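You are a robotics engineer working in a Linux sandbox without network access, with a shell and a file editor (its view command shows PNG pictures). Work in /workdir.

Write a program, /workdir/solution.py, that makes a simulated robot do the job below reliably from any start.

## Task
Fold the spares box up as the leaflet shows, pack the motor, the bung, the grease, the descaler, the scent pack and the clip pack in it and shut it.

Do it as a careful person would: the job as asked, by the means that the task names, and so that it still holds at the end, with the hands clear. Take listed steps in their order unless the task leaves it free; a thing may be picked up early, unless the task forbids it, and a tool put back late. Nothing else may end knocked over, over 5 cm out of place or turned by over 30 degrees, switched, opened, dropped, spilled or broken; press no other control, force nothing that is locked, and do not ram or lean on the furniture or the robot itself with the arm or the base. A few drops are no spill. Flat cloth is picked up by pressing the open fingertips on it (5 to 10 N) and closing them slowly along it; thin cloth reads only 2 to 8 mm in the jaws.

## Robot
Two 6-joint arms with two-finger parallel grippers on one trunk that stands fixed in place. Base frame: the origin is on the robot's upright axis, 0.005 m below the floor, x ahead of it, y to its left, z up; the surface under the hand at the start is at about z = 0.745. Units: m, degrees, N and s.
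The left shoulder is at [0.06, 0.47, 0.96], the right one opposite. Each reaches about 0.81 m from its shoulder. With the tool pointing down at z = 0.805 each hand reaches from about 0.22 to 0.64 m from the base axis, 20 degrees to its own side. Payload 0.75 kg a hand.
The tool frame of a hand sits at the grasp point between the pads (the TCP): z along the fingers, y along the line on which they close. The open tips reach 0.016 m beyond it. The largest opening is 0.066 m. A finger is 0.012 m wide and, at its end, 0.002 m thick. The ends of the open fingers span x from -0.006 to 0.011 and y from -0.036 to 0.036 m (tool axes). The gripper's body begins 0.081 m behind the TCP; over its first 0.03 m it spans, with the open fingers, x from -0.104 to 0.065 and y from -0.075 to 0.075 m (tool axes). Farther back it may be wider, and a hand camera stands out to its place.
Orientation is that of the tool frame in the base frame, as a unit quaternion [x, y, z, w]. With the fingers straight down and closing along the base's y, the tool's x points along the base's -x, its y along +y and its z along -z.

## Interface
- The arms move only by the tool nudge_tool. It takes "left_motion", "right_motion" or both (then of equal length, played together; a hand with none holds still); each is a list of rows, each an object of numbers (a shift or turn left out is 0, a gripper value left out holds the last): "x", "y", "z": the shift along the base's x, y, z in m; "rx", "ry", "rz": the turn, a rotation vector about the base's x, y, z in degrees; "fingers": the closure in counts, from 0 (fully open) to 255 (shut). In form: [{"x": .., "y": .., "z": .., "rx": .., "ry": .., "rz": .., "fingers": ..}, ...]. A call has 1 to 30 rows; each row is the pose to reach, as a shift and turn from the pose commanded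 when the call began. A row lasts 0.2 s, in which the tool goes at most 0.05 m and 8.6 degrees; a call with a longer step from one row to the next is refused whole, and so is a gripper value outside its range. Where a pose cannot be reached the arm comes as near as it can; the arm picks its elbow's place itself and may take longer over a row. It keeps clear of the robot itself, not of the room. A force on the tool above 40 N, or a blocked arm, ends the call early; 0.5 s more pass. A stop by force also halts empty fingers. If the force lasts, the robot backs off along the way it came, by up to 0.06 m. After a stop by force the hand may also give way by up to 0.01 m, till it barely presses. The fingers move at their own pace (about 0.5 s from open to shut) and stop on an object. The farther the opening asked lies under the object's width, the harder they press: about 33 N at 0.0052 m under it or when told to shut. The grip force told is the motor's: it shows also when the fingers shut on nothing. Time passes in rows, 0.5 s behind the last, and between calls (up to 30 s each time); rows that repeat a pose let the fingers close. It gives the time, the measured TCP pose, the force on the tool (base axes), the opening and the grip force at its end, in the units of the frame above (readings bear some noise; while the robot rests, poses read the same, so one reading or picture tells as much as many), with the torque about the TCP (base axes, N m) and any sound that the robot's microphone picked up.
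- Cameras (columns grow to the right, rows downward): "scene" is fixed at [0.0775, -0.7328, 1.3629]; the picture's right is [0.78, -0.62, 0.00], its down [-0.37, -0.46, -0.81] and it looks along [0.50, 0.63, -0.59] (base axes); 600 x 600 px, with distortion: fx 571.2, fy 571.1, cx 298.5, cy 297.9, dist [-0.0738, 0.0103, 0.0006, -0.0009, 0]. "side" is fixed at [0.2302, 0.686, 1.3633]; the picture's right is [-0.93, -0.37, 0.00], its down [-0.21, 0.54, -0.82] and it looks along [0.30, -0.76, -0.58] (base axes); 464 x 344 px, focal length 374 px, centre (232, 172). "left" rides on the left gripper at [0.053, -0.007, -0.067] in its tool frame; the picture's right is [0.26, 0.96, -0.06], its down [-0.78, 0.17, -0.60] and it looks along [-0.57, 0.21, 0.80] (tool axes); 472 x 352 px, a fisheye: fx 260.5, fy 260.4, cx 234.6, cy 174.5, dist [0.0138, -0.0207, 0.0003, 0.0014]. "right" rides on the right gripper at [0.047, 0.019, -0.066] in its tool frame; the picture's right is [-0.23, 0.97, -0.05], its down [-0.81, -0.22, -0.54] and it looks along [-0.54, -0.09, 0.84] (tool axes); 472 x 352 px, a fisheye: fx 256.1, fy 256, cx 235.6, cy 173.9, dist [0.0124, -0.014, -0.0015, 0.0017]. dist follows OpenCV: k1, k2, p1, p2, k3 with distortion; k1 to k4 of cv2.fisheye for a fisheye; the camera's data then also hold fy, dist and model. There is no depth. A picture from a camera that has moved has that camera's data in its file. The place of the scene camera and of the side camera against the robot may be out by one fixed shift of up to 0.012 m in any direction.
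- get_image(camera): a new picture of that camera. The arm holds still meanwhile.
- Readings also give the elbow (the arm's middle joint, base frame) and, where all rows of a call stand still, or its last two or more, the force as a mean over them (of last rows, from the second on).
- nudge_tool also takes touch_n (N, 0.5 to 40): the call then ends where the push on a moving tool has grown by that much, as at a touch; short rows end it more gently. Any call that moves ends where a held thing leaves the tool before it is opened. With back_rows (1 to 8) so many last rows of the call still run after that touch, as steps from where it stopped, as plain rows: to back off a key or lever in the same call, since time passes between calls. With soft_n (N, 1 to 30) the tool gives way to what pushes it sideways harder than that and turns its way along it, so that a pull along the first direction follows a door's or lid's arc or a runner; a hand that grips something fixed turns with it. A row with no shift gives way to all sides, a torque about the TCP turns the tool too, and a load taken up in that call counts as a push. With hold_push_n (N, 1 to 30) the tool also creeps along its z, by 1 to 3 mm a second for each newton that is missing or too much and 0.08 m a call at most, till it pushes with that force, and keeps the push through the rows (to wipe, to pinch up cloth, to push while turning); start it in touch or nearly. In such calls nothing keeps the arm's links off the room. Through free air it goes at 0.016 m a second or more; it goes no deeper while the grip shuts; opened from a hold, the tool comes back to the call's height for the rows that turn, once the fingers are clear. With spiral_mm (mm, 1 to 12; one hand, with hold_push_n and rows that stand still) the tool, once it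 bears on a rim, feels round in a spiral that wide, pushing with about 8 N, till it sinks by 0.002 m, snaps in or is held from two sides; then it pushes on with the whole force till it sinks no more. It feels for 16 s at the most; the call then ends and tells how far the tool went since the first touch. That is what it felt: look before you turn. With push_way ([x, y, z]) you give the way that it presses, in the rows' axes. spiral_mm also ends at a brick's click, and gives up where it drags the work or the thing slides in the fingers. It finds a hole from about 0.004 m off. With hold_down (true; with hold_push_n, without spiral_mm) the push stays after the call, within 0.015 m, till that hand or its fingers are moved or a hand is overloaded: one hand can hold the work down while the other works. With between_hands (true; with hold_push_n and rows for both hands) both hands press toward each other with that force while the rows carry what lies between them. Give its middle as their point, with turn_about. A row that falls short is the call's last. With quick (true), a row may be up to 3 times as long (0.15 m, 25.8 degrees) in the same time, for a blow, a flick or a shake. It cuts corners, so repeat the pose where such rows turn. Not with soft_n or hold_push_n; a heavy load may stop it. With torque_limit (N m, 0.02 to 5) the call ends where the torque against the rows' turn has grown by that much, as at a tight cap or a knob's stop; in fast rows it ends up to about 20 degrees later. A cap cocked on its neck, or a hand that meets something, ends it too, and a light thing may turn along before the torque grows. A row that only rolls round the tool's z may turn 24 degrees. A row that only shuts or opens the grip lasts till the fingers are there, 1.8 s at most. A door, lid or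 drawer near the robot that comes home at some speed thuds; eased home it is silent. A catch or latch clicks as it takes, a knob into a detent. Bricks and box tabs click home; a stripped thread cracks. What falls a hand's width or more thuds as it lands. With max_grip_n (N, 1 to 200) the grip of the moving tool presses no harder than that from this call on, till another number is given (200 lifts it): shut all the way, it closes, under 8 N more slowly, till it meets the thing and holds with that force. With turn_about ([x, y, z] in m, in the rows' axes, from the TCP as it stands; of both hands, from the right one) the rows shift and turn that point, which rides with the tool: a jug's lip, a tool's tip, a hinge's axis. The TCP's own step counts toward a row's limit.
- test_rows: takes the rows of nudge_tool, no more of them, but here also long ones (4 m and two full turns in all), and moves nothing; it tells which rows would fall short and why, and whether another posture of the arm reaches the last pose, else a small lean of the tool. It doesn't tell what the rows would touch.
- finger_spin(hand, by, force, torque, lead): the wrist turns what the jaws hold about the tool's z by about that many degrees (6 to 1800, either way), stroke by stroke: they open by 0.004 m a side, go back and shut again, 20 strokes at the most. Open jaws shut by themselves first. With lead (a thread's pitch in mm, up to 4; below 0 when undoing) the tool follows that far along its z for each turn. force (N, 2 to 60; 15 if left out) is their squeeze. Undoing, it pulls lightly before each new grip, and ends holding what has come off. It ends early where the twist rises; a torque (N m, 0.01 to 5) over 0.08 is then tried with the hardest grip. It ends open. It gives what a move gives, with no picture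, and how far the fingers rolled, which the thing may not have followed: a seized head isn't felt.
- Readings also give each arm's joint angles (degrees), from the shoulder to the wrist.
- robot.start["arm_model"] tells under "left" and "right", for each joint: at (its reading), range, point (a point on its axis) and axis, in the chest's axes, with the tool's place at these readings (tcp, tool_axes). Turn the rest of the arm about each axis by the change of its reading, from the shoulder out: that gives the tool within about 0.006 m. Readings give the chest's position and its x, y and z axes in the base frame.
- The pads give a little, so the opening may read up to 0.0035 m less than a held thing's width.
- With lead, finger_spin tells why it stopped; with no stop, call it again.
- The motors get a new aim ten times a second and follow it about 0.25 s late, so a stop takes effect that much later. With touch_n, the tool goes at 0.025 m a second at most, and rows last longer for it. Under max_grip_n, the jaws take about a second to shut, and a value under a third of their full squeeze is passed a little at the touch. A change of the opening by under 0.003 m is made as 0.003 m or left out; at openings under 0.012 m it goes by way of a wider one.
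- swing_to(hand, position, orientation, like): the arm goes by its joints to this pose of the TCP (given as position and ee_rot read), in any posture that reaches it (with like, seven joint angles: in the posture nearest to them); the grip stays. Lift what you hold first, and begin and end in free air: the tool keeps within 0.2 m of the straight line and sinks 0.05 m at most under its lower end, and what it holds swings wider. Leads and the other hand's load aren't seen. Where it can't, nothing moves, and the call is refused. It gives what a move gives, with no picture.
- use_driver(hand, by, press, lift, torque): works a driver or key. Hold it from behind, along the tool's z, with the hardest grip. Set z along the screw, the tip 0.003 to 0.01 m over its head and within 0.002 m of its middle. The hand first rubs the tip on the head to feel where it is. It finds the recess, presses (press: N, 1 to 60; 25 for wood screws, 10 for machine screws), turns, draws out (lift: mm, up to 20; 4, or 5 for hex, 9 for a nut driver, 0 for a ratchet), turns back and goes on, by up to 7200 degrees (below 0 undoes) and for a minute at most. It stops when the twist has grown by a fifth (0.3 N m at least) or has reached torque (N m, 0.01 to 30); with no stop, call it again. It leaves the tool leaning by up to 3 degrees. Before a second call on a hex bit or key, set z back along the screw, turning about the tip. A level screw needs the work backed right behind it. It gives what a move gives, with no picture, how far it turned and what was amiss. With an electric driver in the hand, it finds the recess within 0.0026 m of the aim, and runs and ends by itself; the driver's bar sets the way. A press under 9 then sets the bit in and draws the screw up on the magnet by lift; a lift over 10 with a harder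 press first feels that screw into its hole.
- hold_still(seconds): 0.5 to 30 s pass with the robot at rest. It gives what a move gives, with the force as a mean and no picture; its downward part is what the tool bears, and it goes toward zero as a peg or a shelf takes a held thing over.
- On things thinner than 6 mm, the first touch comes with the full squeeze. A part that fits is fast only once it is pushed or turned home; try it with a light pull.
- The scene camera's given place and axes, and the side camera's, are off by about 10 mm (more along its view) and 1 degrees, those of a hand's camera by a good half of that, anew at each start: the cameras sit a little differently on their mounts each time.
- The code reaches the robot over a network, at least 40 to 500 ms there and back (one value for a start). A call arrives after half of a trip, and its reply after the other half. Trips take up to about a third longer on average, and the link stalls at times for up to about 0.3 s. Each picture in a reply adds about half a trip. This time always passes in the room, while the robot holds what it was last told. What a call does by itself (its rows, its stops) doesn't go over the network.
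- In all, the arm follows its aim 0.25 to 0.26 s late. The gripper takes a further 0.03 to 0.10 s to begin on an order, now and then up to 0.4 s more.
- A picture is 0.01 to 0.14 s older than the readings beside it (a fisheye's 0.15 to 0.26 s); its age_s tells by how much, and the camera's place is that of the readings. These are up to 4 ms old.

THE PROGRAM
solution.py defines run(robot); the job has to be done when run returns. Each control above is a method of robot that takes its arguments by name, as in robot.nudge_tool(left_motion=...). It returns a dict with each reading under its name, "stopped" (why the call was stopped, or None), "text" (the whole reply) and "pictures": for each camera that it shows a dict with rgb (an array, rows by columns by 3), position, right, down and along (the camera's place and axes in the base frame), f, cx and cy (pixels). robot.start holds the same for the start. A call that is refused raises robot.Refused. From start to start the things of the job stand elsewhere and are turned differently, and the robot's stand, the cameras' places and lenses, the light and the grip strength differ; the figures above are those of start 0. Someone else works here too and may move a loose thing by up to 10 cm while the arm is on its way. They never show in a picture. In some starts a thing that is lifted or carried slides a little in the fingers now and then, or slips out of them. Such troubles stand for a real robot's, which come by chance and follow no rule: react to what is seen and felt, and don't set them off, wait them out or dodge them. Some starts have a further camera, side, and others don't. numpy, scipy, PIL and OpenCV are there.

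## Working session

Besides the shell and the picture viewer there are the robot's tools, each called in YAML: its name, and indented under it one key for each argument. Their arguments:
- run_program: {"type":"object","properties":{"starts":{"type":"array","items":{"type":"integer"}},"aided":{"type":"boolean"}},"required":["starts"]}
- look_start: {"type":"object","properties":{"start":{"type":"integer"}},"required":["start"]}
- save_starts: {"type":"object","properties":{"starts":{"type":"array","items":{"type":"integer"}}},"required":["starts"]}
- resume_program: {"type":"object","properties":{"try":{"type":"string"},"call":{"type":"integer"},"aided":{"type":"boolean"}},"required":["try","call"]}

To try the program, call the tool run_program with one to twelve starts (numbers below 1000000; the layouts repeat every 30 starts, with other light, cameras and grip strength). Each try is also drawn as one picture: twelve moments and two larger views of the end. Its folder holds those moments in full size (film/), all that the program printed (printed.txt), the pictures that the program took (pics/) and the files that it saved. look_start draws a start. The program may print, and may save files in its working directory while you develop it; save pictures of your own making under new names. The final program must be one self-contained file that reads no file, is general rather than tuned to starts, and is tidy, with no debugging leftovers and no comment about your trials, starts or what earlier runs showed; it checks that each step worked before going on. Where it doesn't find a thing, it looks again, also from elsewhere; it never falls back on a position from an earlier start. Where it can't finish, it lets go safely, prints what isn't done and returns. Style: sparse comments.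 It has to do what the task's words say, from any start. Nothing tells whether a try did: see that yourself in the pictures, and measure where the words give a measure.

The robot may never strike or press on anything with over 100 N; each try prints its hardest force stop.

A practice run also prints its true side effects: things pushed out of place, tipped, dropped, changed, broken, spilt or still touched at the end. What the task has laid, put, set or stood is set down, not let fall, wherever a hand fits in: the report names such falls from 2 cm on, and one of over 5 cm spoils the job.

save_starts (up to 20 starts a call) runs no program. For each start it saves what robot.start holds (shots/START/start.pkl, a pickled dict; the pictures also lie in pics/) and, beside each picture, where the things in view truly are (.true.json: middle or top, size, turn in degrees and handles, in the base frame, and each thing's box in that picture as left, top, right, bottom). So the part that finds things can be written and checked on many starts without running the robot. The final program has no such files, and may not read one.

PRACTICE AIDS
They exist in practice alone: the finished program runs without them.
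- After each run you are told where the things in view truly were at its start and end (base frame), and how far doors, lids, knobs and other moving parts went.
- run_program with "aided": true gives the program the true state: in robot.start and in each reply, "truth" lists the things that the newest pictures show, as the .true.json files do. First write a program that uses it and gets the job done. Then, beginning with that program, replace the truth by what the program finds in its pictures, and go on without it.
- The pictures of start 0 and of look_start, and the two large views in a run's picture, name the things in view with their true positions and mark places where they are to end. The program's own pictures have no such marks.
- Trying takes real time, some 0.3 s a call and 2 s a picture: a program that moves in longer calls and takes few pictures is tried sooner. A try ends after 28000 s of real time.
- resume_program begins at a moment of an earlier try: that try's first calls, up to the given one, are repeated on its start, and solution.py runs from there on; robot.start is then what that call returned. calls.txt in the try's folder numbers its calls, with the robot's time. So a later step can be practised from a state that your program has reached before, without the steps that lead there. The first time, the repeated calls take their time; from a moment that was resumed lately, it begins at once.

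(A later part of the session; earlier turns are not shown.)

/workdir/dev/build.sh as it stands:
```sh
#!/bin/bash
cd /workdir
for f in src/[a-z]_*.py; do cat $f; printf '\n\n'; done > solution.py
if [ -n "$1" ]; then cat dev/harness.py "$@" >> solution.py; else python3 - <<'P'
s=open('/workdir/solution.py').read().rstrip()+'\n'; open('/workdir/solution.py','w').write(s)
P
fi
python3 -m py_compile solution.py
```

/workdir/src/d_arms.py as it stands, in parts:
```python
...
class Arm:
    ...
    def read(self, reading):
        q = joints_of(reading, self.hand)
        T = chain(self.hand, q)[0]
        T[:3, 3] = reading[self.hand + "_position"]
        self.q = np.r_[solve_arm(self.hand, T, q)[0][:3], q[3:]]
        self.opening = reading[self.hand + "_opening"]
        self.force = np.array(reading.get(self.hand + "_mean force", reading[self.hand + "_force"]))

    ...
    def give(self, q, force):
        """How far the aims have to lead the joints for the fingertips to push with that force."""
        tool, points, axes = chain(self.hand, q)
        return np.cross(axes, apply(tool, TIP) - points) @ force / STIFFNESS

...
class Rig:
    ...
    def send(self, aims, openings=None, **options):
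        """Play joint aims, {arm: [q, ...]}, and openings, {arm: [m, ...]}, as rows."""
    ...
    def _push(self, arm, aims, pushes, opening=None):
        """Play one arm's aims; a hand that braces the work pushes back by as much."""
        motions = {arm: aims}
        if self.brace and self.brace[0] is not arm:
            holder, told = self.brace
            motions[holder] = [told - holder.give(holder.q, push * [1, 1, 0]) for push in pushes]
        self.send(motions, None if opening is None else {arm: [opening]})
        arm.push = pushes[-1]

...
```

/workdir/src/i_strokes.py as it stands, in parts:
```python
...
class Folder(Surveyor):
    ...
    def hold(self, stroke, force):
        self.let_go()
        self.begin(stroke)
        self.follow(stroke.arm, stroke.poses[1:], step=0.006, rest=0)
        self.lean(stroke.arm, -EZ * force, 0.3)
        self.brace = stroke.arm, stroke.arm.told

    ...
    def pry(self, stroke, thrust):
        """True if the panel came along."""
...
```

```bash
cd /workdir && cat src/f_plan.py src/g_survey.py
```

```text
FINGER_BALLS = np.array([
    (0, 1, 14, 1), (6, 1, 14, 1), (-1, 3, 7, 2.5), (7, 3, 7, 2.5), (-3, 4, -1, 3.5), (8, 4, -1, 3.5),
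    (-6, 6, -10, 5), (9, 6, -10, 5), (-10, 9, -21, 6.5), (12, 9, -21, 6.5), (-14, 11, -33, 8), (15, 11, -33, 8),
    (-20, 14, -47, 9), (21, 14, -47, 9), (-10, 16, -63, 13), (10, 16, -63, 13)]) * MM
BODY_BALLS = np.array(
    [(x, y, -85, 16) for x in (-9, 9) for y in (-62, -37, -12, 12, 37, 62)]
    + [(52, -12, -78, 13), (52, 12, -78, 13), (32, 0, -82, 14), (-92, -10, -112, 20), (-92, 10, -112, 20),
       (-60, 0, -121, 18), (-15, 0, -115, 30), (0, 0, -155, 32), (0, 0, -200, 42)]) * MM
FOREARM_BALLS = np.linspace(0, 0.85, 6)
COMFORT = np.r_[np.tile(5 * MM - 0.08 * FINGER_BALLS[:, 2], 2), [12 * MM] * (len(BODY_BALLS) + len(FOREARM_BALLS))]
STAND_FRONT, STAND_TOP = 0.18, 0.85


def hand_balls(opening):
    finger = FINGER_BALLS + [0, opening / 2, 0, 0]
    return np.vstack([finger, finger * [1, -1, 1, 1], BODY_BALLS])


def finger_edges(finger, opening):
    """Tip corners and edge directions of the finger on the +y or -y side, or of both as one (0)."""
    flanks = [(finger, 0, 0.087), (finger, 2 * MM, 0.4)] if finger else [(-1, 2 * MM, 0.4), (1, 2 * MM, 0.4)]
    corners = [(TIP[0] + x * 5 * MM, s * (opening / 2 + y), 16 * MM) for x in (-1, 1) for s, y, _ in flanks]
    return np.array(corners), np.array([(0.35 * x, s * slope, -1) for x in (-1, 1) for s, _, slope in flanks])


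def arm_balls(arm, route, opening):
    """Centres (..., balls, 3) and radii of spheres that cover the hand and the forearm."""
    balls = hand_balls(opening)
    tool, points, _ = chain(arm.hand, np.asarray(route) + arm.errors[5:11])
    forearm = points[..., 2:3, :] + FOREARM_BALLS[:, None] * (points[..., 3:4, :] - points[..., 2:3, :])
    centres = np.concatenate([apply(tool, balls[:, :3]), forearm], -2)
    return apply(arm.base(arm.errors), centres), np.r_[balls[:, 3], [0.04] * len(FOREARM_BALLS)]


def block_distance(points, low, high):
    d = np.maximum(low - points, points - high)
    outside = np.maximum(d, 0)
    return (np.sqrt(np.einsum("...i,...i", outside, outside))
            + np.minimum(np.maximum(np.maximum(d[..., 0], d[..., 1]), d[..., 2]), 0))


class Scene:
    """What is known of the table and the things on it."""

    def __init__(self):
        self.box = None
        self.angles = dict.fromkeys(PANELS, 0.0)
        self.table = NOMINAL_TABLE
        self.blocks = {}

    def crease(self, name, angles=None):
        """Frame of a panel's crease: x out along the unfolded panel, y its inner normal, z the axis."""
        parent = panel_frames({**self.angles, **(angles or {})})[PANELS[name][0]]
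        return self.box @ parent @ CREASES[name]

    def gaps(self, centres, radii, angles=None, touched=(), finger=0):
        """Distance of each sphere from the nearest obstacle; the finger may meet what is touched."""
        blocks = {"table": (np.eye(4), [-9, -9, 0], [9, 9, self.table]),
                  "stand": (np.eye(4), [-1, -1, 0], [STAND_FRONT, 1, STAND_TOP]), **self.blocks}
        if self.box is not None:
            frames = panel_frames({**self.angles, **(angles or {})})
            blocks.update({name: (self.box @ frames[name], *SLABS[name]) for name in PANELS})
        exempt = np.zeros(len(radii))
        exempt[len(FINGER_BALLS) * (finger < 0):len(FINGER_BALLS) * (2 - (finger > 0))] = 1
        nearest = np.ones(centres.shape[:-1])
        for name, (pose, low, high) in blocks.items():
            distance = block_distance(apply(inv(pose), centres.reshape(-1, 3)), low, high).reshape(nearest.shape)
            nearest = np.minimum(nearest, distance + exempt * (name in touched))
        return nearest - radii


def ball_gaps(centres, radii, others, other_radii):
    other_radii = np.broadcast_to(other_radii, others.shape[:-1]).ravel()
    others = others.reshape(-1, 3)
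    squares = (centres ** 2).sum(-1)[..., None] + (others ** 2).sum(-1) - 2 * centres @ others.T
    return (np.sqrt(np.maximum(squares, 0)) - other_radii).min(-1) - radii


def joint_line(arm, a, b, step=0.02, turn=5.5):
    move = np.abs(b - a)
    count = int(np.ceil(max(np.degrees(move).max() / turn, apart(arm.tool(a), arm.tool(b))[0] / step, 1)))
    while True:
        line = np.linspace(a, b, count + 1)
        poses = chain(arm.hand, line)[0]
        excess = (np.transpose(apart(poses[:-1], poses[1:])) / [1.4 * step, 1.15 * turn]).max()
        if excess <= 1:
            return line[1:]
        count = int(np.ceil(count * excess))


class Mover(Rig):
    """Moves through free air that keep clear of the scene and of the other arm."""

    def __init__(self, robot):
        super().__init__(robot)
        self.scene = Scene()
        self.random = np.random.default_rng(0)

    def clearance(self, arm, route, opening):
        balls, other = arm_balls(arm, route, opening), self.other(arm)
        return np.minimum(self.scene.gaps(*balls),
                          ball_gaps(*balls, *arm_balls(other, other.q, other.opening)) - 8 * MM).min(-1)

    def reachable(self, arm, point):
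        """The orientations with which the fingertips can be brought to a point."""
        return ORIENTATIONS[posture_margin(*arm.solve(frame(ORIENTATIONS, point - ORIENTATIONS @ TIP))) > -0.4]

    def choose(self, arm, paths, merit, opening, states=None, touched=(), finger=0, avoid=None, floor=-np.inf):
        """Index and score of the best of many paths (paths, steps, 4, 4); states are the folds at each step."""
        def bonus(margin):
            return np.where(margin > 0, -2 * (1 - np.minimum(margin, 1)) ** 2, -np.inf)

        q, spare = arm.solve(paths, arm.solve(paths[:, paths.shape[1] // 2])[0][:, None])
        scores = merit + bonus(posture_margin(q, spare).min(1)) - 0.1 * (q[..., 3] ** 2).max(1)
        order = np.argsort(-scores)
        best = None, floor
        for first in range(0, min(len(order), 4000), 100):
            batch = order[first:first + 100]
            batch = batch[scores[batch] > best[1]]
            room = np.ones(len(batch))
            for k in range(paths.shape[1]):
                if len(batch):
                    balls = arm_balls(arm, q[batch, k], opening)
                    gaps = self.scene.gaps(*balls, states and states[k], touched, finger)
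                    if avoid:
                        gaps = np.minimum(gaps, (ball_gaps(*balls, *avoid) - 12 * MM) * COMFORT / (25 * MM))
                    room = np.minimum(room, (gaps / COMFORT).min(1))
                    batch, room = (v[scores[batch] + bonus(room) > best[1]] for v in (batch, room))
            if len(batch):
                rated = scores[batch] + bonus(room)
                best = batch[rated.argmax()], rated.max()
        return best

    def _detours(self, arm, goal):
        def moved(q, up, back):
            T = arm.tool(q)
            wrist = T[:3, 3] - T[:3, 2] * WRIST - arm.shoulder
            shifted = wrist + EZ * up - unit(wrist * [1, 1, 0]) * back
            shifted *= min(1, 0.595 / np.linalg.norm(shifted))
            raised = arm.solve(frame(T[:3, :3], T[:3, 3] + shifted - wrist), q)[0]
            return raised if posture_margin(raised, 1) > 0 else np.r_[raised[:3], q[3:]]

        yield []
        for up, back in ((0.03, 0), (0.07, 0), (0.07, 0.06), (0.12, 0.03), (0.12, 0.12), (0.2, 0.06), (0.2, 0.18)):
            yield [moved(goal, up, back)]
            yield [moved(arm.q, up, back)]
            yield [moved(arm.q, up, back), moved(goal, up, back)]
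        for _ in range(150):
            ends = [moved(q, *self.random.uniform(0, [0.2, 0.15])) for q in (arm.q, goal)]
            for q in ends:
                q[0] += self.random.normal(0, 0.12)
            middle = moved(sum(ends) / 2, *self.random.uniform(0, [0.1, 0.15]))
            yield [ends[0], middle, ends[1]]

    def plan(self, arm, goal, opening, margin=0.018):
        ends = self.clearance(arm, [arm.q, goal], opening)
        places = [arm.tool(q)[:3, 3] for q in (arm.q, goal)]
        best = (-1, None)
        for vias in self._detours(arm, goal):
            if any(posture_margin(q, 1) < -0.3 for q in vias):
                continue
            stops = [arm.q] + vias + [goal]
            route = [q for a, b in zip(stops, stops[1:]) for q in joint_line(arm, a, b)]
            path = arm.tool(np.array(route))[:, :3, 3]
            needed = np.min([np.full(len(route), margin)] + [gap - 3 * MM + 0.2 * np.linalg.norm(path - p, axis=1)
                                                             for gap, p in zip(ends, places)], 0)
            slack = (self.clearance(arm, route, opening) - needed).min()
            if slack > best[0]:
                best = slack, route
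            if slack >= 0:
                break
        if best[0] < -0.01:
            raise Trouble("no clear way for the %s arm" % arm.hand)
        return best[1]

    def travel(self, arm, T, opening=None, exact=False, near=None):
        goal, spare = arm.solve(T, near)
        if posture_margin(goal, spare) < -0.3:
            raise Trouble("a place is out of the %s arm's reach" % arm.hand)
        opening = arm.asked if opening is None else opening
        route = [arm.q] + self.plan(arm, goal, max(opening, arm.opening))
        self.send({arm: arm.aims(route[1:] + route[-1:] * 2)}, None if opening == arm.asked else {arm: [opening]})
        arm.learn_lag((route[-1] - route[max(0, len(route) - 4)]) * arm.way > np.radians(0.7))
        if exact:
            self.settle(arm, T)

    def park(self, arm):
        self.travel(arm, frame(aim(-EZ, rot(EZ, -30 * SIDE[arm.hand]) @ -EX), [0.34, SIDE[arm.hand] * 0.42, 0.98]))
def bearing(arm, point):
    d = point - arm.shoulder
    return np.degrees(np.arctan2(d[1], d[0]))


class Surveyor(Mover):
    """Finds the blank and uses it to calibrate the arms."""

    def find_blank(self):
        pictures = [Picture(data) for data in self.robot.start["pictures"].values()]
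        spots = sorted(((*spot_blank(p), p) for p in pictures), key=lambda s: -s[1])
        for box, _, picture in spots:
            if fit_blank(picture, inv(box) @ picture.pose, 20):
                self.scene.box = box
                return
        raise Trouble("the flat box was not found")

    def calibration_views(self, arm, count):
        """Varied postures from which the hand camera sees much of the blank's outline."""
        lens, options = Picture(self.robot.start["pictures"][arm.hand]), []
        outline = apply(self.scene.box, OUTLINE[0])
        for _ in range(4000):
            target = apply(self.scene.box, [0, 0.06, 0]) + self.random.normal(0, [0.04, 0.07, 0])
            R = pointing(bearing(arm, target) + self.random.uniform(-80, 80), self.random.uniform(0, 55),
                         self.random.uniform(-180, 180))
            sight = R @ unit([-0.72, 0, 0.7])
            if sight[2] > -0.5:
                continue
            T = frame(R, target + sight * self.random.uniform(0.17, 0.3) / sight[2] - R @ arm.mount[:3, 3])
            q, spare = arm.solve(T)
            if posture_margin(q, spare) < 0.4 or abs(q[3]) > 1.5 or T[0, 3] > 0.48 or T[2, 3] < self.scene.table + 0.1:
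                continue
            uv = lens.project(outline, T @ arm.mount)
            if (lens.inside(uv, 15) & ((uv[:, 1] < 140) | (abs(uv[:, 0] - lens.c[0]) < 80))).sum() < 140:
                continue
            if self.clearance(arm, [q], MAX_OPENING)[0] > 0.05:
                options.append(q)
            if len(options) >= 80:
                break
        options, scale = np.array(options), np.array([2, 2, 2, 1, 1.5, 0.6])
        chosen = [options[np.argmax([arm.tool(q)[2, 3] - arm.tool(q)[2, 2] * 0.2 for q in options])]]
        while len(chosen) < count:
            chosen.append(options[np.min([np.linalg.norm((options - q) * scale, axis=1) for q in chosen], 0).argmax()])
        views = [chosen.pop(0)]
        while chosen:
            views.append(chosen.pop(int(np.argmin([np.abs(q - views[-1]).max() for q in chosen]))))
        return views

    def calibrate_arms(self):
        sightings = []
        arms = list(self.arms.values())
        for arm in arms:
            self.swing(arm, frame(aim(-EZ, -EX), [0.33, SIDE[arm.hand] * 0.4, 1.0]))
        for arm in arms:
            own = 0
            for q in self.calibration_views(arm, 11):
                self.travel(arm, arm.tool(q), MAX_OPENING)
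                picture = self.look(arm)
                fit = fit_blank(picture, inv(self.scene.box) @ picture.pose, 20) if own else None
                fit = fit or fit_blank(picture, inv(spot_blank(picture)[0]) @ picture.pose)
                fit = fit or fit_blank(picture, inv(self.scene.box) @ picture.pose, 45)
                if fit:
                    sightings.append((picture, *fit))
                    own += 1
                    if own in (1, 3, 6):
                        self.scene.box = calibrate(arms, self.scene.box, sightings)[0]
            self.park(arm)
        self.scene.box, misses = calibrate(arms, self.scene.box, sightings)
        self.scene.table = self.scene.box[2, 3] - HALF_CARD * MM
        print("calibration", misses)
```

```bash
cd /workdir && cat src/i_strokes.py dev/harness.py dev/tools.py dev/e9.py
```

```text
CREASE_MOMENT = 0.75


def lowest(R, corners):
    """For each orientation, the corner that lies lowest."""
    heights = R[..., 2, :] @ corners.T
    weights = np.exp((heights.min(-1, keepdims=True) - heights) / (0.5 * MM))
    return weights @ corners / weights.sum(-1, keepdims=True)


def placed(R, tool_points, places):
    return frame(R, places - (R @ tool_points[..., None])[..., 0])


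def pairs(R, options):
    """Every orientation with every option."""
    options = np.asarray(options, float)
    return np.repeat(R, len(options), 0), np.tile(options, (len(R),) + (1,) * (options.ndim - 1))


def extent(crease, names):
    """Low and high corner of flat panels in the frame of a crease."""
    points = np.vstack([np.insert(PANELS[name][3], 2, 0, 1) for name in names])
    points = apply(inv(CREASES[crease]), points)
    return points.min(0), points.max(0)


def moment(name):
    low, high = extent(name, [name])
    return CREASE_MOMENT * (high[2] - low[2])


def sprung_back(angle):
    return max(0, 0.64 * (angle - 15))


class Stroke:
    """A planned path of one hand."""

    def __init__(self, arm, poses, opening, score, **more):
        self.arm, self.poses, self.opening, self.score = arm, poses, opening, score
        self.route = arm.solve(poses, arm.solve(poses[len(poses) // 2])[0])[0]
        self.balls = arm_balls(arm, self.route, opening)
        self.__dict__.update(more)


class Folder(Surveyor):
    """Holding the card down, prying panels off the table and bending them."""

    def standing(self, arm):
        return arm_balls(arm, arm.q, arm.opening)

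    def begin(self, stroke, exact=False):
        self.travel(stroke.arm, stroke.poses[0], stroke.opening, exact, stroke.route[0])

    def plan_hold(self, arm, spots, strokes=()):
        """Fingertips on one of the spots of the bottom, clear of the other hand's strokes."""
        spots = np.insert(np.array(spots, float), 2, HALF_CARD, 1) * MM
        R = self.reachable(arm, apply(self.scene.box, spots.mean(0)))
        R, spots = pairs(R[R[:, 2, 2] < -0.6], spots)
        down = placed(R, lowest(R, finger_edges(0, 0)[0]), apply(self.scene.box, spots))
        merit = R[:, 2, 2] - 8 * np.linalg.norm(spots - spots[0], axis=1)
        states = [{}] + [state for stroke in strokes for state in stroke.states[::-2]]
        avoid = (np.vstack([s.balls[0] for s in strokes]), strokes[0].balls[1]) if strokes else None
        i, score = self.choose(arm, np.stack([frame(None, EZ * 0.015) @ down] + [down] * len(states), 1), merit, 0,
                               [{}] + states, ("table", "bottom"), 0, avoid)
        return i is not None and Stroke(arm, np.array([frame(None, EZ * 0.015) @ down[i], down[i]]), 0, score)

    def hold(self, stroke, force):
        self.let_go()
        self.begin(stroke)
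        self.follow(stroke.arm, stroke.poses[1:], step=0.006, rest=0)
        self.lean(stroke.arm, -EZ * force, 0.3)
        self.brace = stroke.arm, stroke.arm.told

    def let_go(self):
        if self.brace:
            arm, self.brace = self.brace[0], None
            self.follow(arm, [arm.tool(), frame(None, EZ * 0.015) @ arm.tool()], rest=0)

    def plan_pry(self, arm, name, rim, spots, angle, avoid=None):
        """One finger presses on the cut edge of the flat panel rim and carries it round the crease."""
        H, length = self.scene.crease(name), extent(name, [rim])[1][0]
        angles = np.linspace(0, angle, 4)
        ring = turned(2, np.radians(angles)) @ [length, -MM, 0]
        steps = np.vstack([[length + 7 * MM, 12 * MM, 0], [length + 7 * MM, -HALF_CARD * MM, 0], ring])
        states = [{name: a} for a in [0, 0, *angles]]
        options = self.reachable(arm, apply(H, [length, 0, np.mean(spots) * MM]))
        best = None
        for finger in (-1, 1):
            corners, _ = finger_edges(finger, MAX_OPENING)
            face = options @ unit([0, -finger, -0.087]) @ H[:3, :3]
            R, along = pairs(options[(face[:, 0] < -0.7) & (face[:, 1] > 0.1) & (face[:, 1] < 0.55)], spots)
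            face = R @ unit([0, -finger, -0.087]) @ H[:3, :3]
            tips = lowest(R, corners[::2])
            places = apply(H, steps + along[:, None, None] * EZ * MM)
            paths = placed(R[:, None], tips[:, None], places)
            edges = (R @ finger_edges(finger, 0)[1][::2].T).transpose(0, 2, 1) @ H[:3, :3]
            ahead = -((R @ (corners[::2].sum(0) - 2 * tips)[..., None])[..., 0] @ H[:3, 0])
            merit = (-6 * (face[:, 1] - 0.27) ** 2 - 3 * face[:, 2] ** 2 - 0.005 * abs(along - spots[0])
                     - 8 * np.maximum(0, 0.1 - edges[..., 0].min(1)) - np.maximum(0, ahead / MM))
            i, score = self.choose(arm, paths, merit, MAX_OPENING, states, ("table", *PANELS), finger, avoid,
                                   best.score if best else -np.inf)
            if i is not None:
                best = Stroke(arm, paths[i], MAX_OPENING, score, name=name, states=states, tip=tips[i], angle=angle,
                              length=length)
        return best

    def pry(self, stroke, thrust):
        """True if the panel came along."""
        arm, H = stroke.arm, self.scene.crease(stroke.name)
        out = H[:3, 0]
        self.begin(stroke, exact=True)
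        self.follow(arm, [frame(None, -EZ * MM) @ stroke.poses[1]], step=0.005, rest=0)
        self.lean(arm, -3 * EZ)
        level = frame(None, EZ * (apply(arm.tool(), stroke.tip) - apply(stroke.poses[2], stroke.tip)))
        self.follow(arm, [level @ stroke.poses[2]] * 2, [-3 * EZ - 2 * out, -3 * EZ - 4 * out], step=0.003, rest=0)
        self.lean(arm, -2 * EZ - thrust * out)
        start = apply(arm.tool(), stroke.tip)
        if (start - apply(stroke.poses[2], stroke.tip)) @ out < -0.02:
            return False
        turns = H[:3, :3] @ turned(2, np.radians(np.r_[1, 2, 4, 7, np.linspace(10, stroke.angle, 6)]))
        places = start + stroke.length * (turns[:, :, 0] - out)
        forces = turns[:, :, 1] * moment(stroke.name) / stroke.length
        forces[:4] -= np.outer([6, 4, 2, 1], EZ) * forces[0, 2] / 2.3
        forces -= turns[:, :, 0] * thrust * (1 + 0.7 * turns[:, 2:, 0])
        poses = placed(stroke.poses[2, :3, :3], stroke.tip, places)
        self.follow(arm, poses, forces, step=stroke.length / 14)
        worked = np.linalg.norm(apply(arm.tool(), stroke.tip) - places[-1]) < 0.015
        print("pry", stroke.name, (apply(arm.tool(), stroke.tip) - places[-1]) @ turns[-1] / MM,
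              (start - apply(stroke.poses[2], stroke.tip)) @ H[:3, :3] / MM)
        self.follow(arm, [poses[-2], poses[-3], frame(None, turns[-3, :, 0] * 0.012) @ poses[-3]],
                    [forces[-2] / 2, 0 * EZ, 0 * EZ])
        self.scene.angles[stroke.name] = sprung_back(stroke.angle)
        return worked

    def plan_sweep(self, arm, name, panels, spots, angle, avoid=None, lead=12 * MM, fingers=(0, -1, 1)):
        """A finger pushes on the outer face of panels, at a spot (radius, place along the crease)."""
        H, (low, high) = self.scene.crease(name), extent(name, panels)
        spots = np.array(spots, float) * MM
        start = self.scene.angles[name]
        angles = np.r_[start, start, np.linspace(start, angle, max(3, int((angle - start) / 22) + 2))]
        frames = H @ frame(turned(2, np.radians(angles)))
        states = [{name: a} for a in angles]
        options = self.reachable(arm, apply(frames[len(angles) // 2 + 1], np.insert(spots.mean(0), 1, 0)))
        best = None
        for finger in fingers:
            opening = MAX_OPENING * abs(finger)
            corners, edges = finger_edges(finger, opening)
            R, at = pairs(options, spots)
            local = frames[:, :3, :3].transpose(0, 2, 1) @ R[:, None]
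            ends = (corners - corners.mean(0)) @ local.transpose(0, 1, 3, 2) + np.insert(at, 1, 0, 1)[:, None, None]
            ways = edges @ local.transpose(0, 1, 3, 2)
            runs = ((np.where(ways > 0, high, low) - ends) / (ways + 1e-9))[..., ::2].min(-1).clip(0, 0.07)
            back = (ends[..., 1] + np.maximum(ways[..., 1], 0) * runs).max(-1)
            slant = (back - ends[..., 1].max(-1)) / np.minimum(high[::2] - at, at - low[::2] + [1, 0]).min(1)[:, None]
            places = np.stack(np.broadcast_arrays(at[:, :1], -back - HALF_CARD * MM, at[:, 1:]), -1)
            places[:, :2, 1] -= lead
            places = np.einsum("kij,nkj->nki", frames[:, :3, :3], places) + H[:3, 3]
            floor = self.scene.table + 2 * MM - (R[:, 2] @ (corners - corners.mean(0)).T).min(1)
            cramped = np.maximum(0, floor - places[:, 1, 2]) / lead
            places[:, :2, 2] += cramped[:, None] * lead
            places[:, 0] += unit(frames[0, :3, 0] * [1, 1, 0]) * 0.018 if frames[0, 2, 1] > 0.6 else -R[:, :, 2] * 0.02
            paths = placed(R[:, None], corners.mean(0), places)
            merit = np.where(cramped < 0.9, -0.6 * slant[:, 2] ** 2 - 0.6 * slant[:, -1] ** 2 - cramped ** 2, -np.inf)
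            i, score = self.choose(arm, paths, merit - 0.1 * abs(finger), opening, states, ("table", *panels), finger,
                                   avoid, best.score if best else -np.inf)
            if i is not None:
                best = Stroke(arm, paths[i], opening, score, name=name, states=states, tip=corners.mean(0),
                              angles=angles, radius=at[i, 0], normals=frames[:, :3, 1], finger=finger, slant=slant[i])
        return best

    def sweep(self, stroke, dwell=0, rest=None):
        """Bend, let the crease set, and ease off; gives the angle that was reached."""
        arm, angles = stroke.arm, stroke.angles
        forces = stroke.normals * moment(stroke.name) / stroke.radius * np.clip((angles - angles[0]) / 25, 0, 1)[:, None]
        self.begin(stroke)
        self.follow(arm, stroke.poses[1:], forces[1:], step=0.007)
        for _ in range(3):
            short = (apply(stroke.poses[-1], stroke.tip) - apply(arm.tool(), stroke.tip)) @ stroke.normals[-1]
            reached = angles[-1] - np.degrees(short / stroke.radius)
            print("sweep", stroke.name, round(reached), arm.push)
            if reached > angles[-1] - 3:
                break
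            self.follow(arm, stroke.poses[-1:], arm.push + stroke.normals[-1] * min(1, short / 0.006))
        if dwell:
            self.wait(dwell)
        self.scene.angles[stroke.name] = reached
        return reached

    def ease_off(self, stroke):
        rest = sprung_back(self.scene.angles[stroke.name])
        last = max(2, int(np.searchsorted(stroke.angles, rest)) - 1)
        away = frame(None, -stroke.normals[last] * 0.004 - stroke.poses[last, :3, 2] * 0.015) @ stroke.poses[last]
        self.follow(stroke.arm, [*stroke.poses[-2:last - 1:-1], away])
        self.scene.angles[stroke.name] = rest
import pickle as _pk, time as _time, traceback as _tb


class Logged:
    def __init__(self, robot):
        self._r = robot; self.start = robot.start; self.Refused = robot.Refused
        self.log = [('start', {}, self._strip(robot.start))]; self.truth = {}; self.n = 0
        self._note(robot.start)

    def _strip(self, r):
        r = dict(r); r['pictures'] = {c: {k: v for k, v in p.items() if k != 'rgb'} for c, p in r.get('pictures', {}).items()}
        return r

    def _note(self, r):
        if r.get('pictures'):
            self.fresh = {t['name'].replace('spares box ', ''): t for t in r.get('truth') or []}
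            self.truth.update(self.fresh)

    def __getattr__(self, name):
        f = getattr(self._r, name)
        def g(**kw):
            self.n += 1
            try:
                r = f(**kw)
            except self.Refused as e:
                self.log.append((name, kw, {'refused': str(e)})); print('REFUSED', self.n, name, e); raise
            self.log.append((name, kw, self._strip(r))); self._note(r)
            return r
        return g


def run(robot):
    r = Logged(robot); t = _time.time()
    np.set_printoptions(precision=1, suppress=True, linewidth=200)
    try:
        experiment(r)
    except Exception:
        print(_tb.format_exc())
    finally:
        _pk.dump(r.log, open('log.pkl', 'wb'))
        print('real time', round(_time.time() - t))


import sys as _sys, types as _types


def _register():
    m = _sys.modules.setdefault('devstate', _types.ModuleType('devstate'))
    for k, v in list(globals().items()):
        if isinstance(v, type) and v.__module__ in (__name__, 'devstate'):
            v.__module__ = 'devstate'; setattr(m, k, v)


def checkpoint(job, name, quiet=False):
    _register()
    robot = job.robot
    _pk.dump(({k: v for k, v in job.__dict__.items() if k not in ('robot', 'reply')}, robot.base + robot.n), open(f'ck_{name}.pkl', 'wb'))
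    if not quiet: print('CHECKPOINT', name, 'call', robot.base + robot.n)


def restore(cls, robot, path):
    _register()
    job = cls.__new__(cls)
    state, robot.base = _pk.load(open('/workdir/runs/' + path, 'rb'))
    job.__dict__.update(state); job.robot = robot; job.reply = robot.start
    return job


Logged.base = 0


def truth_line(job, cams=('scene',), tag=''):
    seen = {}
    for c in cams:
        job.robot.get_image(camera=c); seen.update(job.robot.fresh)
    b = seen.get('spares box')
    B = job.scene.box
    short = lambda k: ''.join(w[0].upper() if i < len(k.split()) - 1 else w for i, w in enumerate(k.split()))
    print(tag, '#%d' % (job.robot.base + job.robot.n), 'box', b and ((np.array(b['centre']) - B[:3, 3]) * 1000, round(b['yaw'] - np.degrees(np.arctan2(B[1, 0], B[0, 0]))), b['tilt']).__repr__().replace('array', '').replace(' ', ''),
          ' '.join('%s=%.0f' % (short(k), t['now']) for k, t in sorted(seen.items()) if 'now' in t and abs(t['now']) > 0.5))
    return seen


def sync_truth(job, seen, offset=(-0.4, 5.6, 1.4)):
    """Aided only: set the scene from the truth."""
    b = seen.get('spares box')
    if b:
        job.scene.box = frame(rot(EZ, b['yaw'] - 0.7), np.array(b['centre']) - np.array(offset) * MM)
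    names = {'front wall': 'front', 'wall top': 'rim', 'inner wall': 'inner', 'back wall': 'back', 'lid': 'lid', 'lid flap': 'flap'}
    for w, s in (('left', -1), ('right', 1)):
        names.update({w + ' side': ('side', s), w + ' front ear': ('front ear', s), w + ' back ear': ('back ear', s), w + ' lid wing': ('wing', s)})
    for k, t in seen.items():
        if k in names: job.scene.angles[names[k]] = t['now']
def describe(job, s):
    if not s: print('   NO PLAN'); return s
    R = job.scene.box[:3, :3].T @ s.poses[-1][:3, :3]; z = R[:, 2]
    az, tilt = np.degrees(np.arctan2(z[1], z[0])), np.degrees(np.arccos(-z[2]))
    r = pointing(az, tilt, 0).T @ R
    print('   plan', s.arm.hand, getattr(s, 'name', 'hold'), 'az %.0f tilt %.0f roll %.0f open %.0f score %.2f' % (az, tilt, np.degrees(np.arctan2(r[1, 0], r[0, 0])), s.opening / MM, s.score),
          apply(inv(job.scene.box) @ s.poses[-1], getattr(s, 'tip', TIP)) / MM, np.degrees(s.route[-1]).round(), getattr(s, 'slant', np.zeros(3))[[2, -1]])
    return s


def where(job, arm, tip=TIP):
    return apply(inv(job.scene.box) @ arm.tool(), tip) / MM


def show(job, tag, cams=('side', 'right')):
    sync_truth(job, truth_line(job, cams, tag))
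    checkpoint(job, job.robot.base + job.robot.n, True)


def fix(job):
    for arm in job.arms.values():
        arm.push = getattr(arm, 'push', np.zeros(3))
    job.brace = getattr(job, 'brace', None)
    job.scene.angles = {**dict.fromkeys(PANELS, 0.0), **job.scene.angles}
    return job, job.arms['left'], job.arms['right']
def experiment(robot):
    job, L, R = fix(restore(Folder, robot, '007_start21/ck_cal.pkl'))
    group = lambda s: [('side', s), ('front ear', s), ('back ear', s)]
    for s in (1, -1):
        st = describe(job, job.plan_pry(R, ('side', s), ('side', s), [s * 40, s * 60], 62))
        h = describe(job, job.plan_hold(L, [(-s * 50, y) for y in (-40, -20, 0, 20)], [st]))
        job.let_go()
        if s < 0: job.begin(h)
        job.hold(h, 15)
        job.pry(st, 9)
        show(job, 'pried')
    plans = [job.plan_sweep(R, ('side', s), group(s), [(44, s * 30), (44, s * 60)], 136) for s in (1, -1)]
    job.hold(describe(job, job.plan_hold(L, [(0, 20), (0, 45), (0, 68)], plans)), 15)
    for s in (-1, 1):
        st = describe(job, job.plan_sweep(R, ('side', s), group(s), [(44, s * 30), (44, s * 60)], 136, job.standing(L)))
        job.sweep(st, 0 if s > 0 else 30)
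        if s < 0: job.wait(30)
        else:
            job.follow(R, st.poses[-1:], st.normals[-1] * 9)
        show(job, 'bent', ('right',))
        job.ease_off(st)
        show(job, 'free')
    for s, a in ((1, 120), (-1, 155)):
        n = ('front ear', s)
        st = describe(job, job.plan_sweep(R, n, [n], [(40, -s * 128), (32, -s * 128)], a, job.standing(L)))
        job.sweep(st)
        show(job, 'bent', ('right',))
        job.ease_off(st)
        show(job, 'free')
```

```bash
cd /workdir && cat dev/mont.py dev/lg.py dev/dry.py dev/util.py dev/top.py; ls runs; ls start0/pics
```

```text
import sys,glob,cv2,numpy as np,os
run=sorted(glob.glob('/workdir/runs/'+sys.argv[1]+'*'))[-1]
cams=sys.argv[2].split(',');sl=slice(*[int(x) if x else None for x in sys.argv[3].split(':')]) if len(sys.argv)>3 else slice(None)
n=int(sys.argv[4]) if len(sys.argv)>4 else 4
crop=[int(x) for x in sys.argv[5].split(',')] if len(sys.argv)>5 else None
fs=sorted([f for c in cams for f in glob.glob(f'{run}/pics/*_{c}.png')],key=lambda f:int(os.path.basename(f).split('_')[0]))
fs=[f for f in fs if not os.path.basename(f).startswith('000')][sl]
ims=[]
for f in fs:
    im=cv2.imread(f)
    if crop and ('scene' in f or 'side' in f): im=im[crop[1]:crop[3],crop[0]:crop[2]]
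    k=min(400/im.shape[1],300/im.shape[0]);im=cv2.resize(im,None,fx=k,fy=k,interpolation=cv2.INTER_AREA if k<1 else cv2.INTER_CUBIC)[:300,:400]
    o=np.zeros((300,400,3),np.uint8);o[:im.shape[0],:im.shape[1]]=im
    cv2.putText(o,os.path.basename(f)[:-4],(4,14),0,.5,(0,255,255),1);ims.append(o)
while len(ims)%n: ims.append(ims[0]*0)
cv2.imwrite('/workdir/tmp/a.png',np.vstack([np.hstack(ims[i:i+n]) for i in range(0,len(ims),n)]))
print(run,len(fs))
exec(open('/workdir/dev/util.py').read())
log=pickle.load(open(glob.glob('/workdir/runs/%s*/log.pkl'%sys.argv[1])[0],'rb'))
a,b=int(sys.argv[2]),int(sys.argv[3])
for i,(name,kw,r) in list(enumerate(log))[a:b]:
    if 'left_position' in r: print(i,*[x for h in ('left','right') for x in ((np.array(r[h+'_position'])*1000).round(1),r[h+'_force'],round(r[h+'_opening']*1000,1))],[l[:80] for l in r['text'].splitlines() if not l.startswith(('left','right','time','chest'))] or '')
"""Kinematic dry run of solution.py: the arms go exactly where told (plus modelled lag)."""
import sys, pickle, os, numpy as np
sys.path.insert(0,'/workdir'); os.chdir('/workdir/tmp')
import solution as S
run, call = sys.argv[1], int(sys.argv[2])
class Fake:
    class Refused(Exception): pass
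    def __init__(s):
        s.start = pickle.load(open('/workdir/shots/%d/start.pkl' % (int(run.split('start')[1])%30),'rb'))
    def get_image(s, camera): return {'pictures': {camera: s.start['pictures'].get(camera)}}
    def hold_still(s, seconds): return {}
S.Rig.wait = lambda self, seconds: None
def send(self, aims, openings=None, **o):
    for arm, qs in aims.items():
        Ts=[S.chain(arm.hand,q)[0] for q in [arm.told]+list(qs)]
        st=np.array([S.apart(a,b) for a,b in zip(Ts,Ts[1:])]).max(0)
        if st[0]>0.05 or st[1]>8.6: print('  !! long row', st)
        m=min(S.posture_margin(*S.solve_arm(arm.hand,T,q)) for T,q in zip(Ts[1:],qs))
        if m<0.1: print('  !! posture', arm.hand, round(m,2), np.degrees(qs[-1]))
        arm.told = qs[-1]; arm.q = qs[-1] + arm.lag(qs[-1], arm.way)
        if openings and arm in openings: arm.opening = arm.asked = openings[arm][-1]
        c,r=S.arm_balls(arm,[arm.q],arm.opening); oth=self.other(arm); c2,r2=S.arm_balls(oth,[oth.q],oth.opening)
        g=S.ball_gaps(c,r,c2[0],r2).min(); g2=self.scene.gaps(c,r)[0,32:].min()
        if g<0.012 or g2<0.005: print('  !! gaps', arm.hand, round(g*1000), round(g2*1000))
S.Rig.send = send; S.STIFFNESS = S.STIFFNESS * 1e6
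S.run(Fake())
import sys,json,glob,pickle,os
sys.path.insert(0,'/workdir/src')
for _f in sorted(glob.glob('/workdir/src/[a-z]_*.py')):
    exec(compile(open(_f).read(),_f,'exec'))
np.set_printoptions(precision=3,suppress=True,linewidth=200)
def truth(i):
    d={}
    for f in glob.glob(f'/workdir/shots/{i}/pics/*.true.json'):
        for t in json.load(open(f))['things']:
            t.pop('box',None); d[t['name']]=t
    return d
def start(i): return pickle.load(open(f'/workdir/shots/{i}/start.pkl','rb'))
def true_box(d):
    b=d['spares box']
    return frame(rot(EZ,b['yaw']),b['centre'])
def loadpic(path):
    d=json.load(open(path[:-4]+'.json')); d['rgb']=cv2.imread(path)[...,::-1]
    return Picture(d)
def tile(ims,n):
    ims=list(ims)
    while len(ims)%n: ims.append(ims[0]*0)
    return np.vstack([np.hstack(ims[i:i+n]) for i in range(0,len(ims),n)])
def save(name,rgb): cv2.imwrite('/workdir/tmp/'+name+'.png',np.ascontiguousarray(rgb[...,::-1]) if rgb.ndim==3 else rgb)
exec(open('/workdir/dev/util.py').read())
ims=[]
for i in map(int,sys.argv[1:]):
    d=truth(i); s=start(i); B=true_box(d)
    for c in ('scene','side'):
        if c not in s['pictures']: continue
        p=Picture(s['pictures'][c])
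        xs=np.arange(0.9,0.0,-0.002); ys=np.arange(0.7,-0.7,-0.002)
        Y,X=np.meshgrid(ys,xs); g=np.stack([X,Y,X*0+B[2,3]],-1)
        im=sample(p.rgb,p.project(g)).copy()
        for x in np.arange(0,0.9,0.1): cv2.line(im,(0,int((0.9-x)/0.002)),(700,int((0.9-x)/0.002)),(255,255,0),1); cv2.putText(im,'%.1f'%x,(0,int((0.9-x)/0.002)),0,.4,(255,255,0))
        for y in np.arange(-.6,.7,0.1): cv2.line(im,(int((0.7-y)/0.002),0),(int((0.7-y)/0.002),450),(255,255,0),1)
        ims.append(im)
save('a',tile(ims,2))
003_start0
004_start0
004_start21
005_start0
006_start21
007_start21
008_start21
009_start21
010_start21
011_start21
012_start21
013_start21
014_start21
015_start21
016_start21
017_start21
018_start21
000_left.json
000_left.png
000_right.json
000_right.png
000_scene.json
000_scene.png
000_side.json
000_side.png
```

View /workdir/start0/pics/000_scene.png

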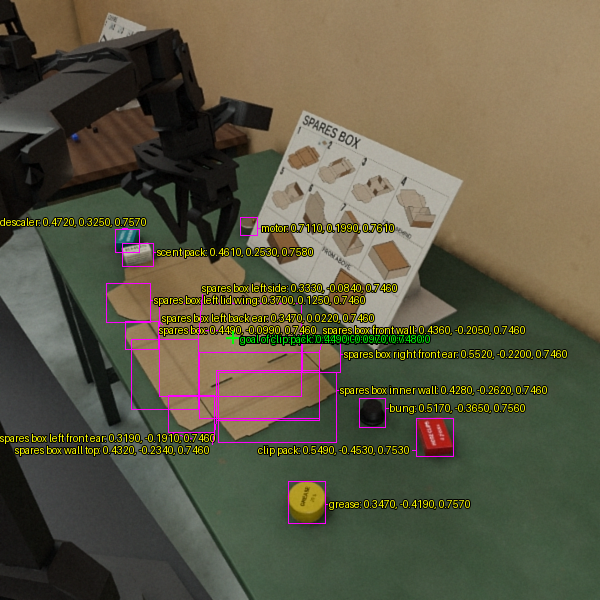

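```bash
cd /workdir && python3 - <<'P'
import re
s=open('src/d_arms.py').read()
s=s.replace('''        """Play one arm's aims; a hand that braces the work pushes back by as much."""
        motions = {arm: aims}
        if self.brace and self.brace[0] is not arm:
            holder, told = self.brace
            motions[holder] = [told - holder.give(holder.q, push * [1, 1, 0]) for push in pushes]
        self.send(motions, None if opening is None else {arm: [opening]})
''','''        self.send({arm: aims}, None if opening is None else {arm: [opening]})
''')
open('src/d_arms.py','w').write(s)
s=open('dev/e9.py').read()
s=s.replace("job.hold(h, 15)","job.hold(h, 23)").replace("job.pry(st, 9)","job.pry(st, 7)").replace("[s * 40, s * 60], 62)","[s * 40, s * 60], 55)").replace("(-s * 50, y)","(-s * 20, y)")
open('dev/e9.py','w').write(s)
P
dev/build.sh dev/tools.py dev/e9.py && python3 dev/dry.py 007_start21 51 2>&1 | tail -30
```

```text
   plan right ('side', 1) az 98 tilt 30 roll -165 open 66 score -0.59 [121.9 -60.   41.5] [ 36.  48.  68.  35.  51. 117.] [0. 0.]
   plan left hold az -96 tilt 50 roll -15 open 0 score -0.81 [-20.3 -42.5   6.2] [-46.  51.  83. -73.  41. 102.] [0. 0.]
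pry ('side', 1) [-0.   0.1  0.1] [-0.2 -2.   0.1]
pried #53 box None 
   plan right ('side', -1) az -49 tilt 10 roll -135 open 66 score -0.10 [-121.9  -40.    41.5] [ 64.  43.  73.  -7.  67. -16.] [0. 0.]
   plan left hold az -96 tilt 50 roll -15 open 0 score -1.03 [ 19.7 -22.5   6.2] [-41.  54.  77. -67.  45.  99.] [0. 0.]
pry ('side', -1) [ 0.  -0.1 -0.2] [ 0.1 -1.8 -0.2]
pried #55 box None 
   plan left hold az -102 tilt 40 roll 0 open 0 score -0.85 [-0.7 16.9  5.6] [-41.  48.  83. -52.  46. 107.] [0. 0.]
   plan right ('side', -1) az 93 tilt 60 roll -15 open 66 score -2.10 [-64.2 -60.   34.9] [ 38.  38. 111. -71. -47.  19.] [1. 0.]
  !! posture right -0.5 [ 50.1  38.1 124.1 -47.1 -50.7  -1. ]
  !! gaps right 112 4
sweep ('side', -1) 136 [ 1.8 -0.1 -1.9]
bent #56 box None 
free #58 box None 
   plan right ('side', 1) az 102 tilt 50 roll 15 open 66 score -1.86 [ 63.6 -60.   34.3] [  33.   44.   90.   72.   47. -103.] [0.9 0. ]
  !! posture right -0.57 [ 27.4  60.3  59.3  61.9  56.7 -91. ]
sweep ('side', 1) 136 [-1.8  0.1 -1.9]
bent #59 box None 
free #61 box None 
   plan right ('front ear', 1) az 114 tilt 20 roll -150 open 66 score -0.13 [ 68.5 -68.9  42.4] [ 40.  44.  73.  25.  57. 128.] [0.  0.1]
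sweep ('front ear', 1) 120 [ 0.6  0.9 -0.1]
bent #62 box None 
free #64 box None 
   plan right ('front ear', -1) az 86 tilt 20 roll 180 open 66 score -0.14 [-81.5 -51.3  39.5] [ 51.  33.  96.  21.  33. 133.] [0.1 0.1]
sweep ('front ear', -1) 155 [-0.9  0.5 -0.2]
bent #65 box None 
free #67 box None 
real time 3
```

resume_program:
  try: "007_start21"
  call: 51
  aided: true

```text
start 21: the program ran to its end; ended at 230 s after 31 calls; force stops 0; side effects: spares is still touched; picture: runs/019_start21/film.png
truly, at the start (base frame, m): spares box middle [0.398, 0.012, 0.747], turned -2.0 degrees; motor middle [0.555, 0.48, 0.76], turned 17.0 degrees; spares box inside top [0.398, 0.013, 0.748], turned -2.0 degrees; bung middle [0.4, 0.423, 0.756], turned 64.0 degrees; grease middle [0.532, -0.232, 0.756], turned 166.0 degrees; descaler middle [0.581, 0.314, 0.757], turned 69.0 degrees; scent pack middle [0.711, -0.208, 0.758], turned 161.0 degrees; clip pack middle [0.424, -0.312, 0.754], turned -153.0 degrees; spares box wall top middle [0.392, -0.124, 0.747], turned to -0.0 degrees (shut 90.0, open 0.0); spares box front wall middle [0.393, -0.096, 0.747], turned to -0.0 degrees (shut 90.0, open 0.0); spares box left front ear middle [0.277, -0.091, 0.747], turned to -0.0 degrees (shut 90.0, open 0.0); spares box inner wall middle [0.391, -0.153, 0.747], turned to -0.0 degrees (shut 90.0, open 0.0); spares box left side middle [0.28, 0.016, 0.747], turned to -0.0 degrees (shut 90.0, open 0.0); spares box left back ear middle [0.285, 0.123, 0.747], turned to 0.0 degrees (shut 90.0, open 0.0); spares box left lid wing middle [0.299, 0.228, 0.747], turned to 0.0 degrees (shut 90.0, open 0.0); spares box right front ear middle [0.51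, -0.1, 0.747], turned to -0.0 degrees (shut 90.0, open 0.0)
truly, at the end (base frame, m): spares box middle [0.401, 0.017, 0.747], turned 2.0 degrees; motor middle [0.555, 0.48, 0.76], turned 17.0 degrees; spares box inside top [0.401, 0.019, 0.748], turned 2.0 degrees; bung middle [0.4, 0.423, 0.756], turned 64.0 degrees; grease middle [0.532, -0.232, 0.756], turned 166.0 degrees; descaler middle [0.581, 0.314, 0.757], turned 69.0 degrees; scent pack middle [0.711, -0.208, 0.758], turned 161.0 degrees; clip pack middle [0.424, -0.312, 0.754], turned -153.0 degrees; spares box left side middle [0.285, 0.014, 0.755], turned to 17.8 degrees (shut 90.0, open 0.0); spares box left front ear middle [0.288, -0.094, 0.755], turned to 0.0 degrees (shut 90.0, open 0.0); spares box back wall middle [0.398, 0.124, 0.747], turned to 0.0 degrees (shut 90.0, open 0.0); spares box right side middle [0.518, 0.02, 0.747], turned to 0.5 degrees (shut 90.0, open 0.0); spares box front wall middle [0.404, -0.09, 0.747], turned to 0.1 degrees (shut 90.0, open 0.0); spares box right back ear middle [0.515, 0.127, 0.747], turned to 0.0 degrees (shut 90.0, open 0.0); spares box left back ear middle [0.282, 0.12, 0.755], turned to 0.0 degrees (shut 90.0, open 0.0); spares box wall top middle [0.404, -0.119, 0.747], turned to -0.0 degrees (shut 90.0, open 0.0)
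truly, parts that move: spares box wall top turns from 90 (shut) to 0 (open) degrees: -0 at the start, -0 to -0 on the way, -0 at the end; spares box front wall turns from 90 (shut) to 0 (open) degrees: -0 at the start, -0 to 0.1 on the way, 0.1 at the end; spares box left front ear turns from 90 (shut) to 0 (open) degrees: -0 at the start, -0 to -0 on the way, 0 at the end; spares box inner wall turns from 90 (shut) to 0 (open) degrees: -0 at the start, -0 to -0 on the way, -0 at the end; spares box left side turns from 90 (shut) to 0 (open) degrees: -0 at the start, -0 to 42.1 on the way, 17.8 at the end; spares box left back ear turns from 90 (shut) to 0 (open) degrees: 0 at the start, 0 to 0 on the way, 0 at the end; spares box left lid wing turns from 90 (shut) to 0 (open) degrees: 0 at the start, 0 to 0 on the way, 0 at the end; spares box right front ear turns from 90 (shut) to 0 (open) degrees: -0 at the start, -0 to -0 on the way, 0 at the end
   plan right ('side', 1) az 98 tilt 30 roll -165 open 66 score -0.59 [121.9 -60.   41.5] [ 36.  48.  68.  35.  51. 117.] [0. 0.]
   plan left hold az -96 tilt 50 roll -15 open 0 score -0.81 [-20.3 -42.5   6.2] [-46.  51.  83. -73.  41. 102.] [0. 0.]
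pry ('side', 1) [-48.7  27.  -18.3] [-4.3  1.5  0.7]
pried #66 box (([-13.4,8.2,1.4]),0,0) 
   plan right ('side', -1) az -79 tilt 20 roll -165 open 66 score -1.45 [-121.9  -40.    41.5] [ 66.  53.  55.  -8.  87. -15.] [0. 0.]
   plan left hold az -101 tilt 40 roll -105 open 0 score -1.20 [15.8 -0.9  4.4] [-41.  51.  78. -51.  47.  -1.] [0. 0.]
pry ('side', -1) [-11.1   2.9  -5.6] [-2.4 -3.1 -1.2]
pried #82 box (([15.6,8.6,1.4]),6,0) Lside=18
Traceback (most recent call last):
  File "solution.py", line 1149, in run
    experiment(r)
    ~~~~~~~~~~^^^
  File "solution.py", line 1244, in experiment
    job.hold(describe(job, job.plan_hold(L, [(0, 20), (0, 45), (0, 68)], plans)), 15)
                           ~~~~~~~~~~~~~^^^^^^^^^^^^^^^^^^^^^^^^^^^^^^^^^^^^^^^
  File "solution.py", line 978, in plan_hold
    states = [{}] + [state for stroke in strokes for state in stroke.states[::-2]]
                                                              ^^^^^^^^^^^^^
AttributeError: 'NoneType' object has no attribute 'states'

real time 84
```

```bash
cd /workdir && python3 dev/lg.py 019 0 32
```

```text
0 [336.8 433.5 980.8] [4.4, -0.7, 0.8] 0.0 [ 344.4 -412.1  978.2] [0.1, 1.1, -4.0] 65.9 
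1 [367.  -24.2 771.8] [-4.3, 5.7, 4.7] 0.0 [ 344.4 -412.1  978.3] [0.5, 0.6, -4.1] 65.9 
2 [369.  -23.8 759.9] [-5.3, 4.6, 4.4] 0.0 [ 344.4 -412.1  978.3] [0.6, 0.8, -3.6] 65.9 
3 [373.3 -24.3 759.6] [2.6, -1.4, 22.0] 0.0 [ 344.4 -412.1  978.3] [0.9, 1.1, -4.4] 65.9 
4 [373.4 -24.3 759.6] [2.1, -2.2, 21.8] 0.0 [516.4 -54.3 784.5] [-9.3, -6.6, 2.2] 65.9 
5 [373.4 -24.3 759.6] [2.0, -2.2, 22.1] 0.0 [516.5 -53.8 782.2] [-5.3, -4.4, 2.3] 65.9 
6 [373.4 -24.3 759.6] [0.5, -1.1, 21.9] 0.0 [516.1 -55.9 782.3] [11.1, 7.6, -5.5] 65.9 
7 [373.4 -24.3 759.6] [2.2, -1.9, 22.3] 0.0 [518.4 -54.9 783.8] [-9.2, -7.6, 2.8] 65.9 
8 [373.5 -24.3 759.6] [2.0, -2.1, 21.7] 0.0 [517.7 -54.9 770.6] [-0.1, -1.4, 6.6] 65.9 
9 [373.6 -24.3 759.6] [1.9, -2.0, 20.7] 0.0 [518.  -55.  770.4] [1.6, 0.3, 8.2] 65.5 
10 [373.7 -24.3 759.7] [2.1, -2.6, 23.0] 0.0 [508.4 -55.6 770.8] [15.0, 4.1, -1.2] 65.9 
11 [373.9 -24.4 760. ] [1.3, -1.5, 21.5] 0.0 [505.6 -55.5 771.1] [15.7, 1.1, 5.3] 65.9 
12 [369.8 -26.5 759.8] [-2.8, -0.7, 22.6] 0.0 [435.7 -34.8 791. ] [11.0, 7.3, -5.9] 65.5 
13 [371.8 -24.9 759.5] [0.8, -0.1, 22.7] 0.0 [503.5 -54.9 809.1] [-9.8, -6.4, 1.8] 65.9 
16 [371.5 -26.2 777. ] [5.8, -6.7, -6.1] 0.0 [503.8 -54.7 809.2] [-9.1, -6.6, 1.9] 65.9 
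17 [400.6  20.1 773.4] [-1.3, 0.1, -5.0] 0.0 [503.8 -54.7 809.2] [-9.6, -6.1, 2.5] 65.9 
18 [399.1  22.6 769.8] [-1.1, -0.1, 2.5] 0.0 [503.8 -54.7 809.2] [-10.0, -6.9, 2.7] 65.9 
19 [398.6  21.4 755.6] [-5.9, 5.2, 4.4] 0.0 [503.8 -54.7 809.2] [-10.1, -6.4, 2.7] 65.9 
20 [398.9  21.1 755.1] [-0.5, 0.7, 21.3] 0.0 [503.8 -54.7 809.2] [-9.4, -6.3, 1.8] 65.9 
21 [399.   21.  755.1] [0.1, 1.0, 21.8] 0.0 [295.8 -37.1 895.4] [-6.0, -9.7, 0.2] 65.9 
22 [399.   21.  755.1] [0.6, 0.7, 22.4] 0.0 [259.3 -11.8 780.4] [-2.4, -8.1, 2.2] 65.9 
23 [399.   21.  755.1] [-0.5, -0.4, 21.7] 0.0 [258.8 -12.4 778.5] [-1.7, -1.8, 2.6] 65.9 
24 [399.   21.  755.1] [0.0, 0.3, 22.6] 0.0 [258.8 -12.  765. ] [-0.2, 0.5, 3.4] 65.9 
25 [399.   21.  755.1] [1.0, 0.1, 21.0] 0.0 [258.4 -12.3 762.9] [-2.4, -6.1, 4.2] 65.9 
26 [399.1  21.  755.1] [-0.7, 1.3, 21.3] 0.0 [268.3 -13.4 762.7] [-8.3, -5.0, 4.6] 65.9 
27 [399.6  21.  754.9] [0.6, 0.0, 20.6] 0.0 [268.8 -13.7 762.5] [-10.9, 0.9, 4.3] 65.9 
28 [410.2  26.9 755. ] [1.7, -0.2, 18.8] 0.0 [299.9 -22.5 796.6] [-14.6, -12.3, 4.0] 65.9 
29 [410.1  26.9 755. ] [0.4, 1.0, 20.3] 0.0 [268.9 -13.5 801.6] [5.1, 12.8, -2.2] 65.9 
```

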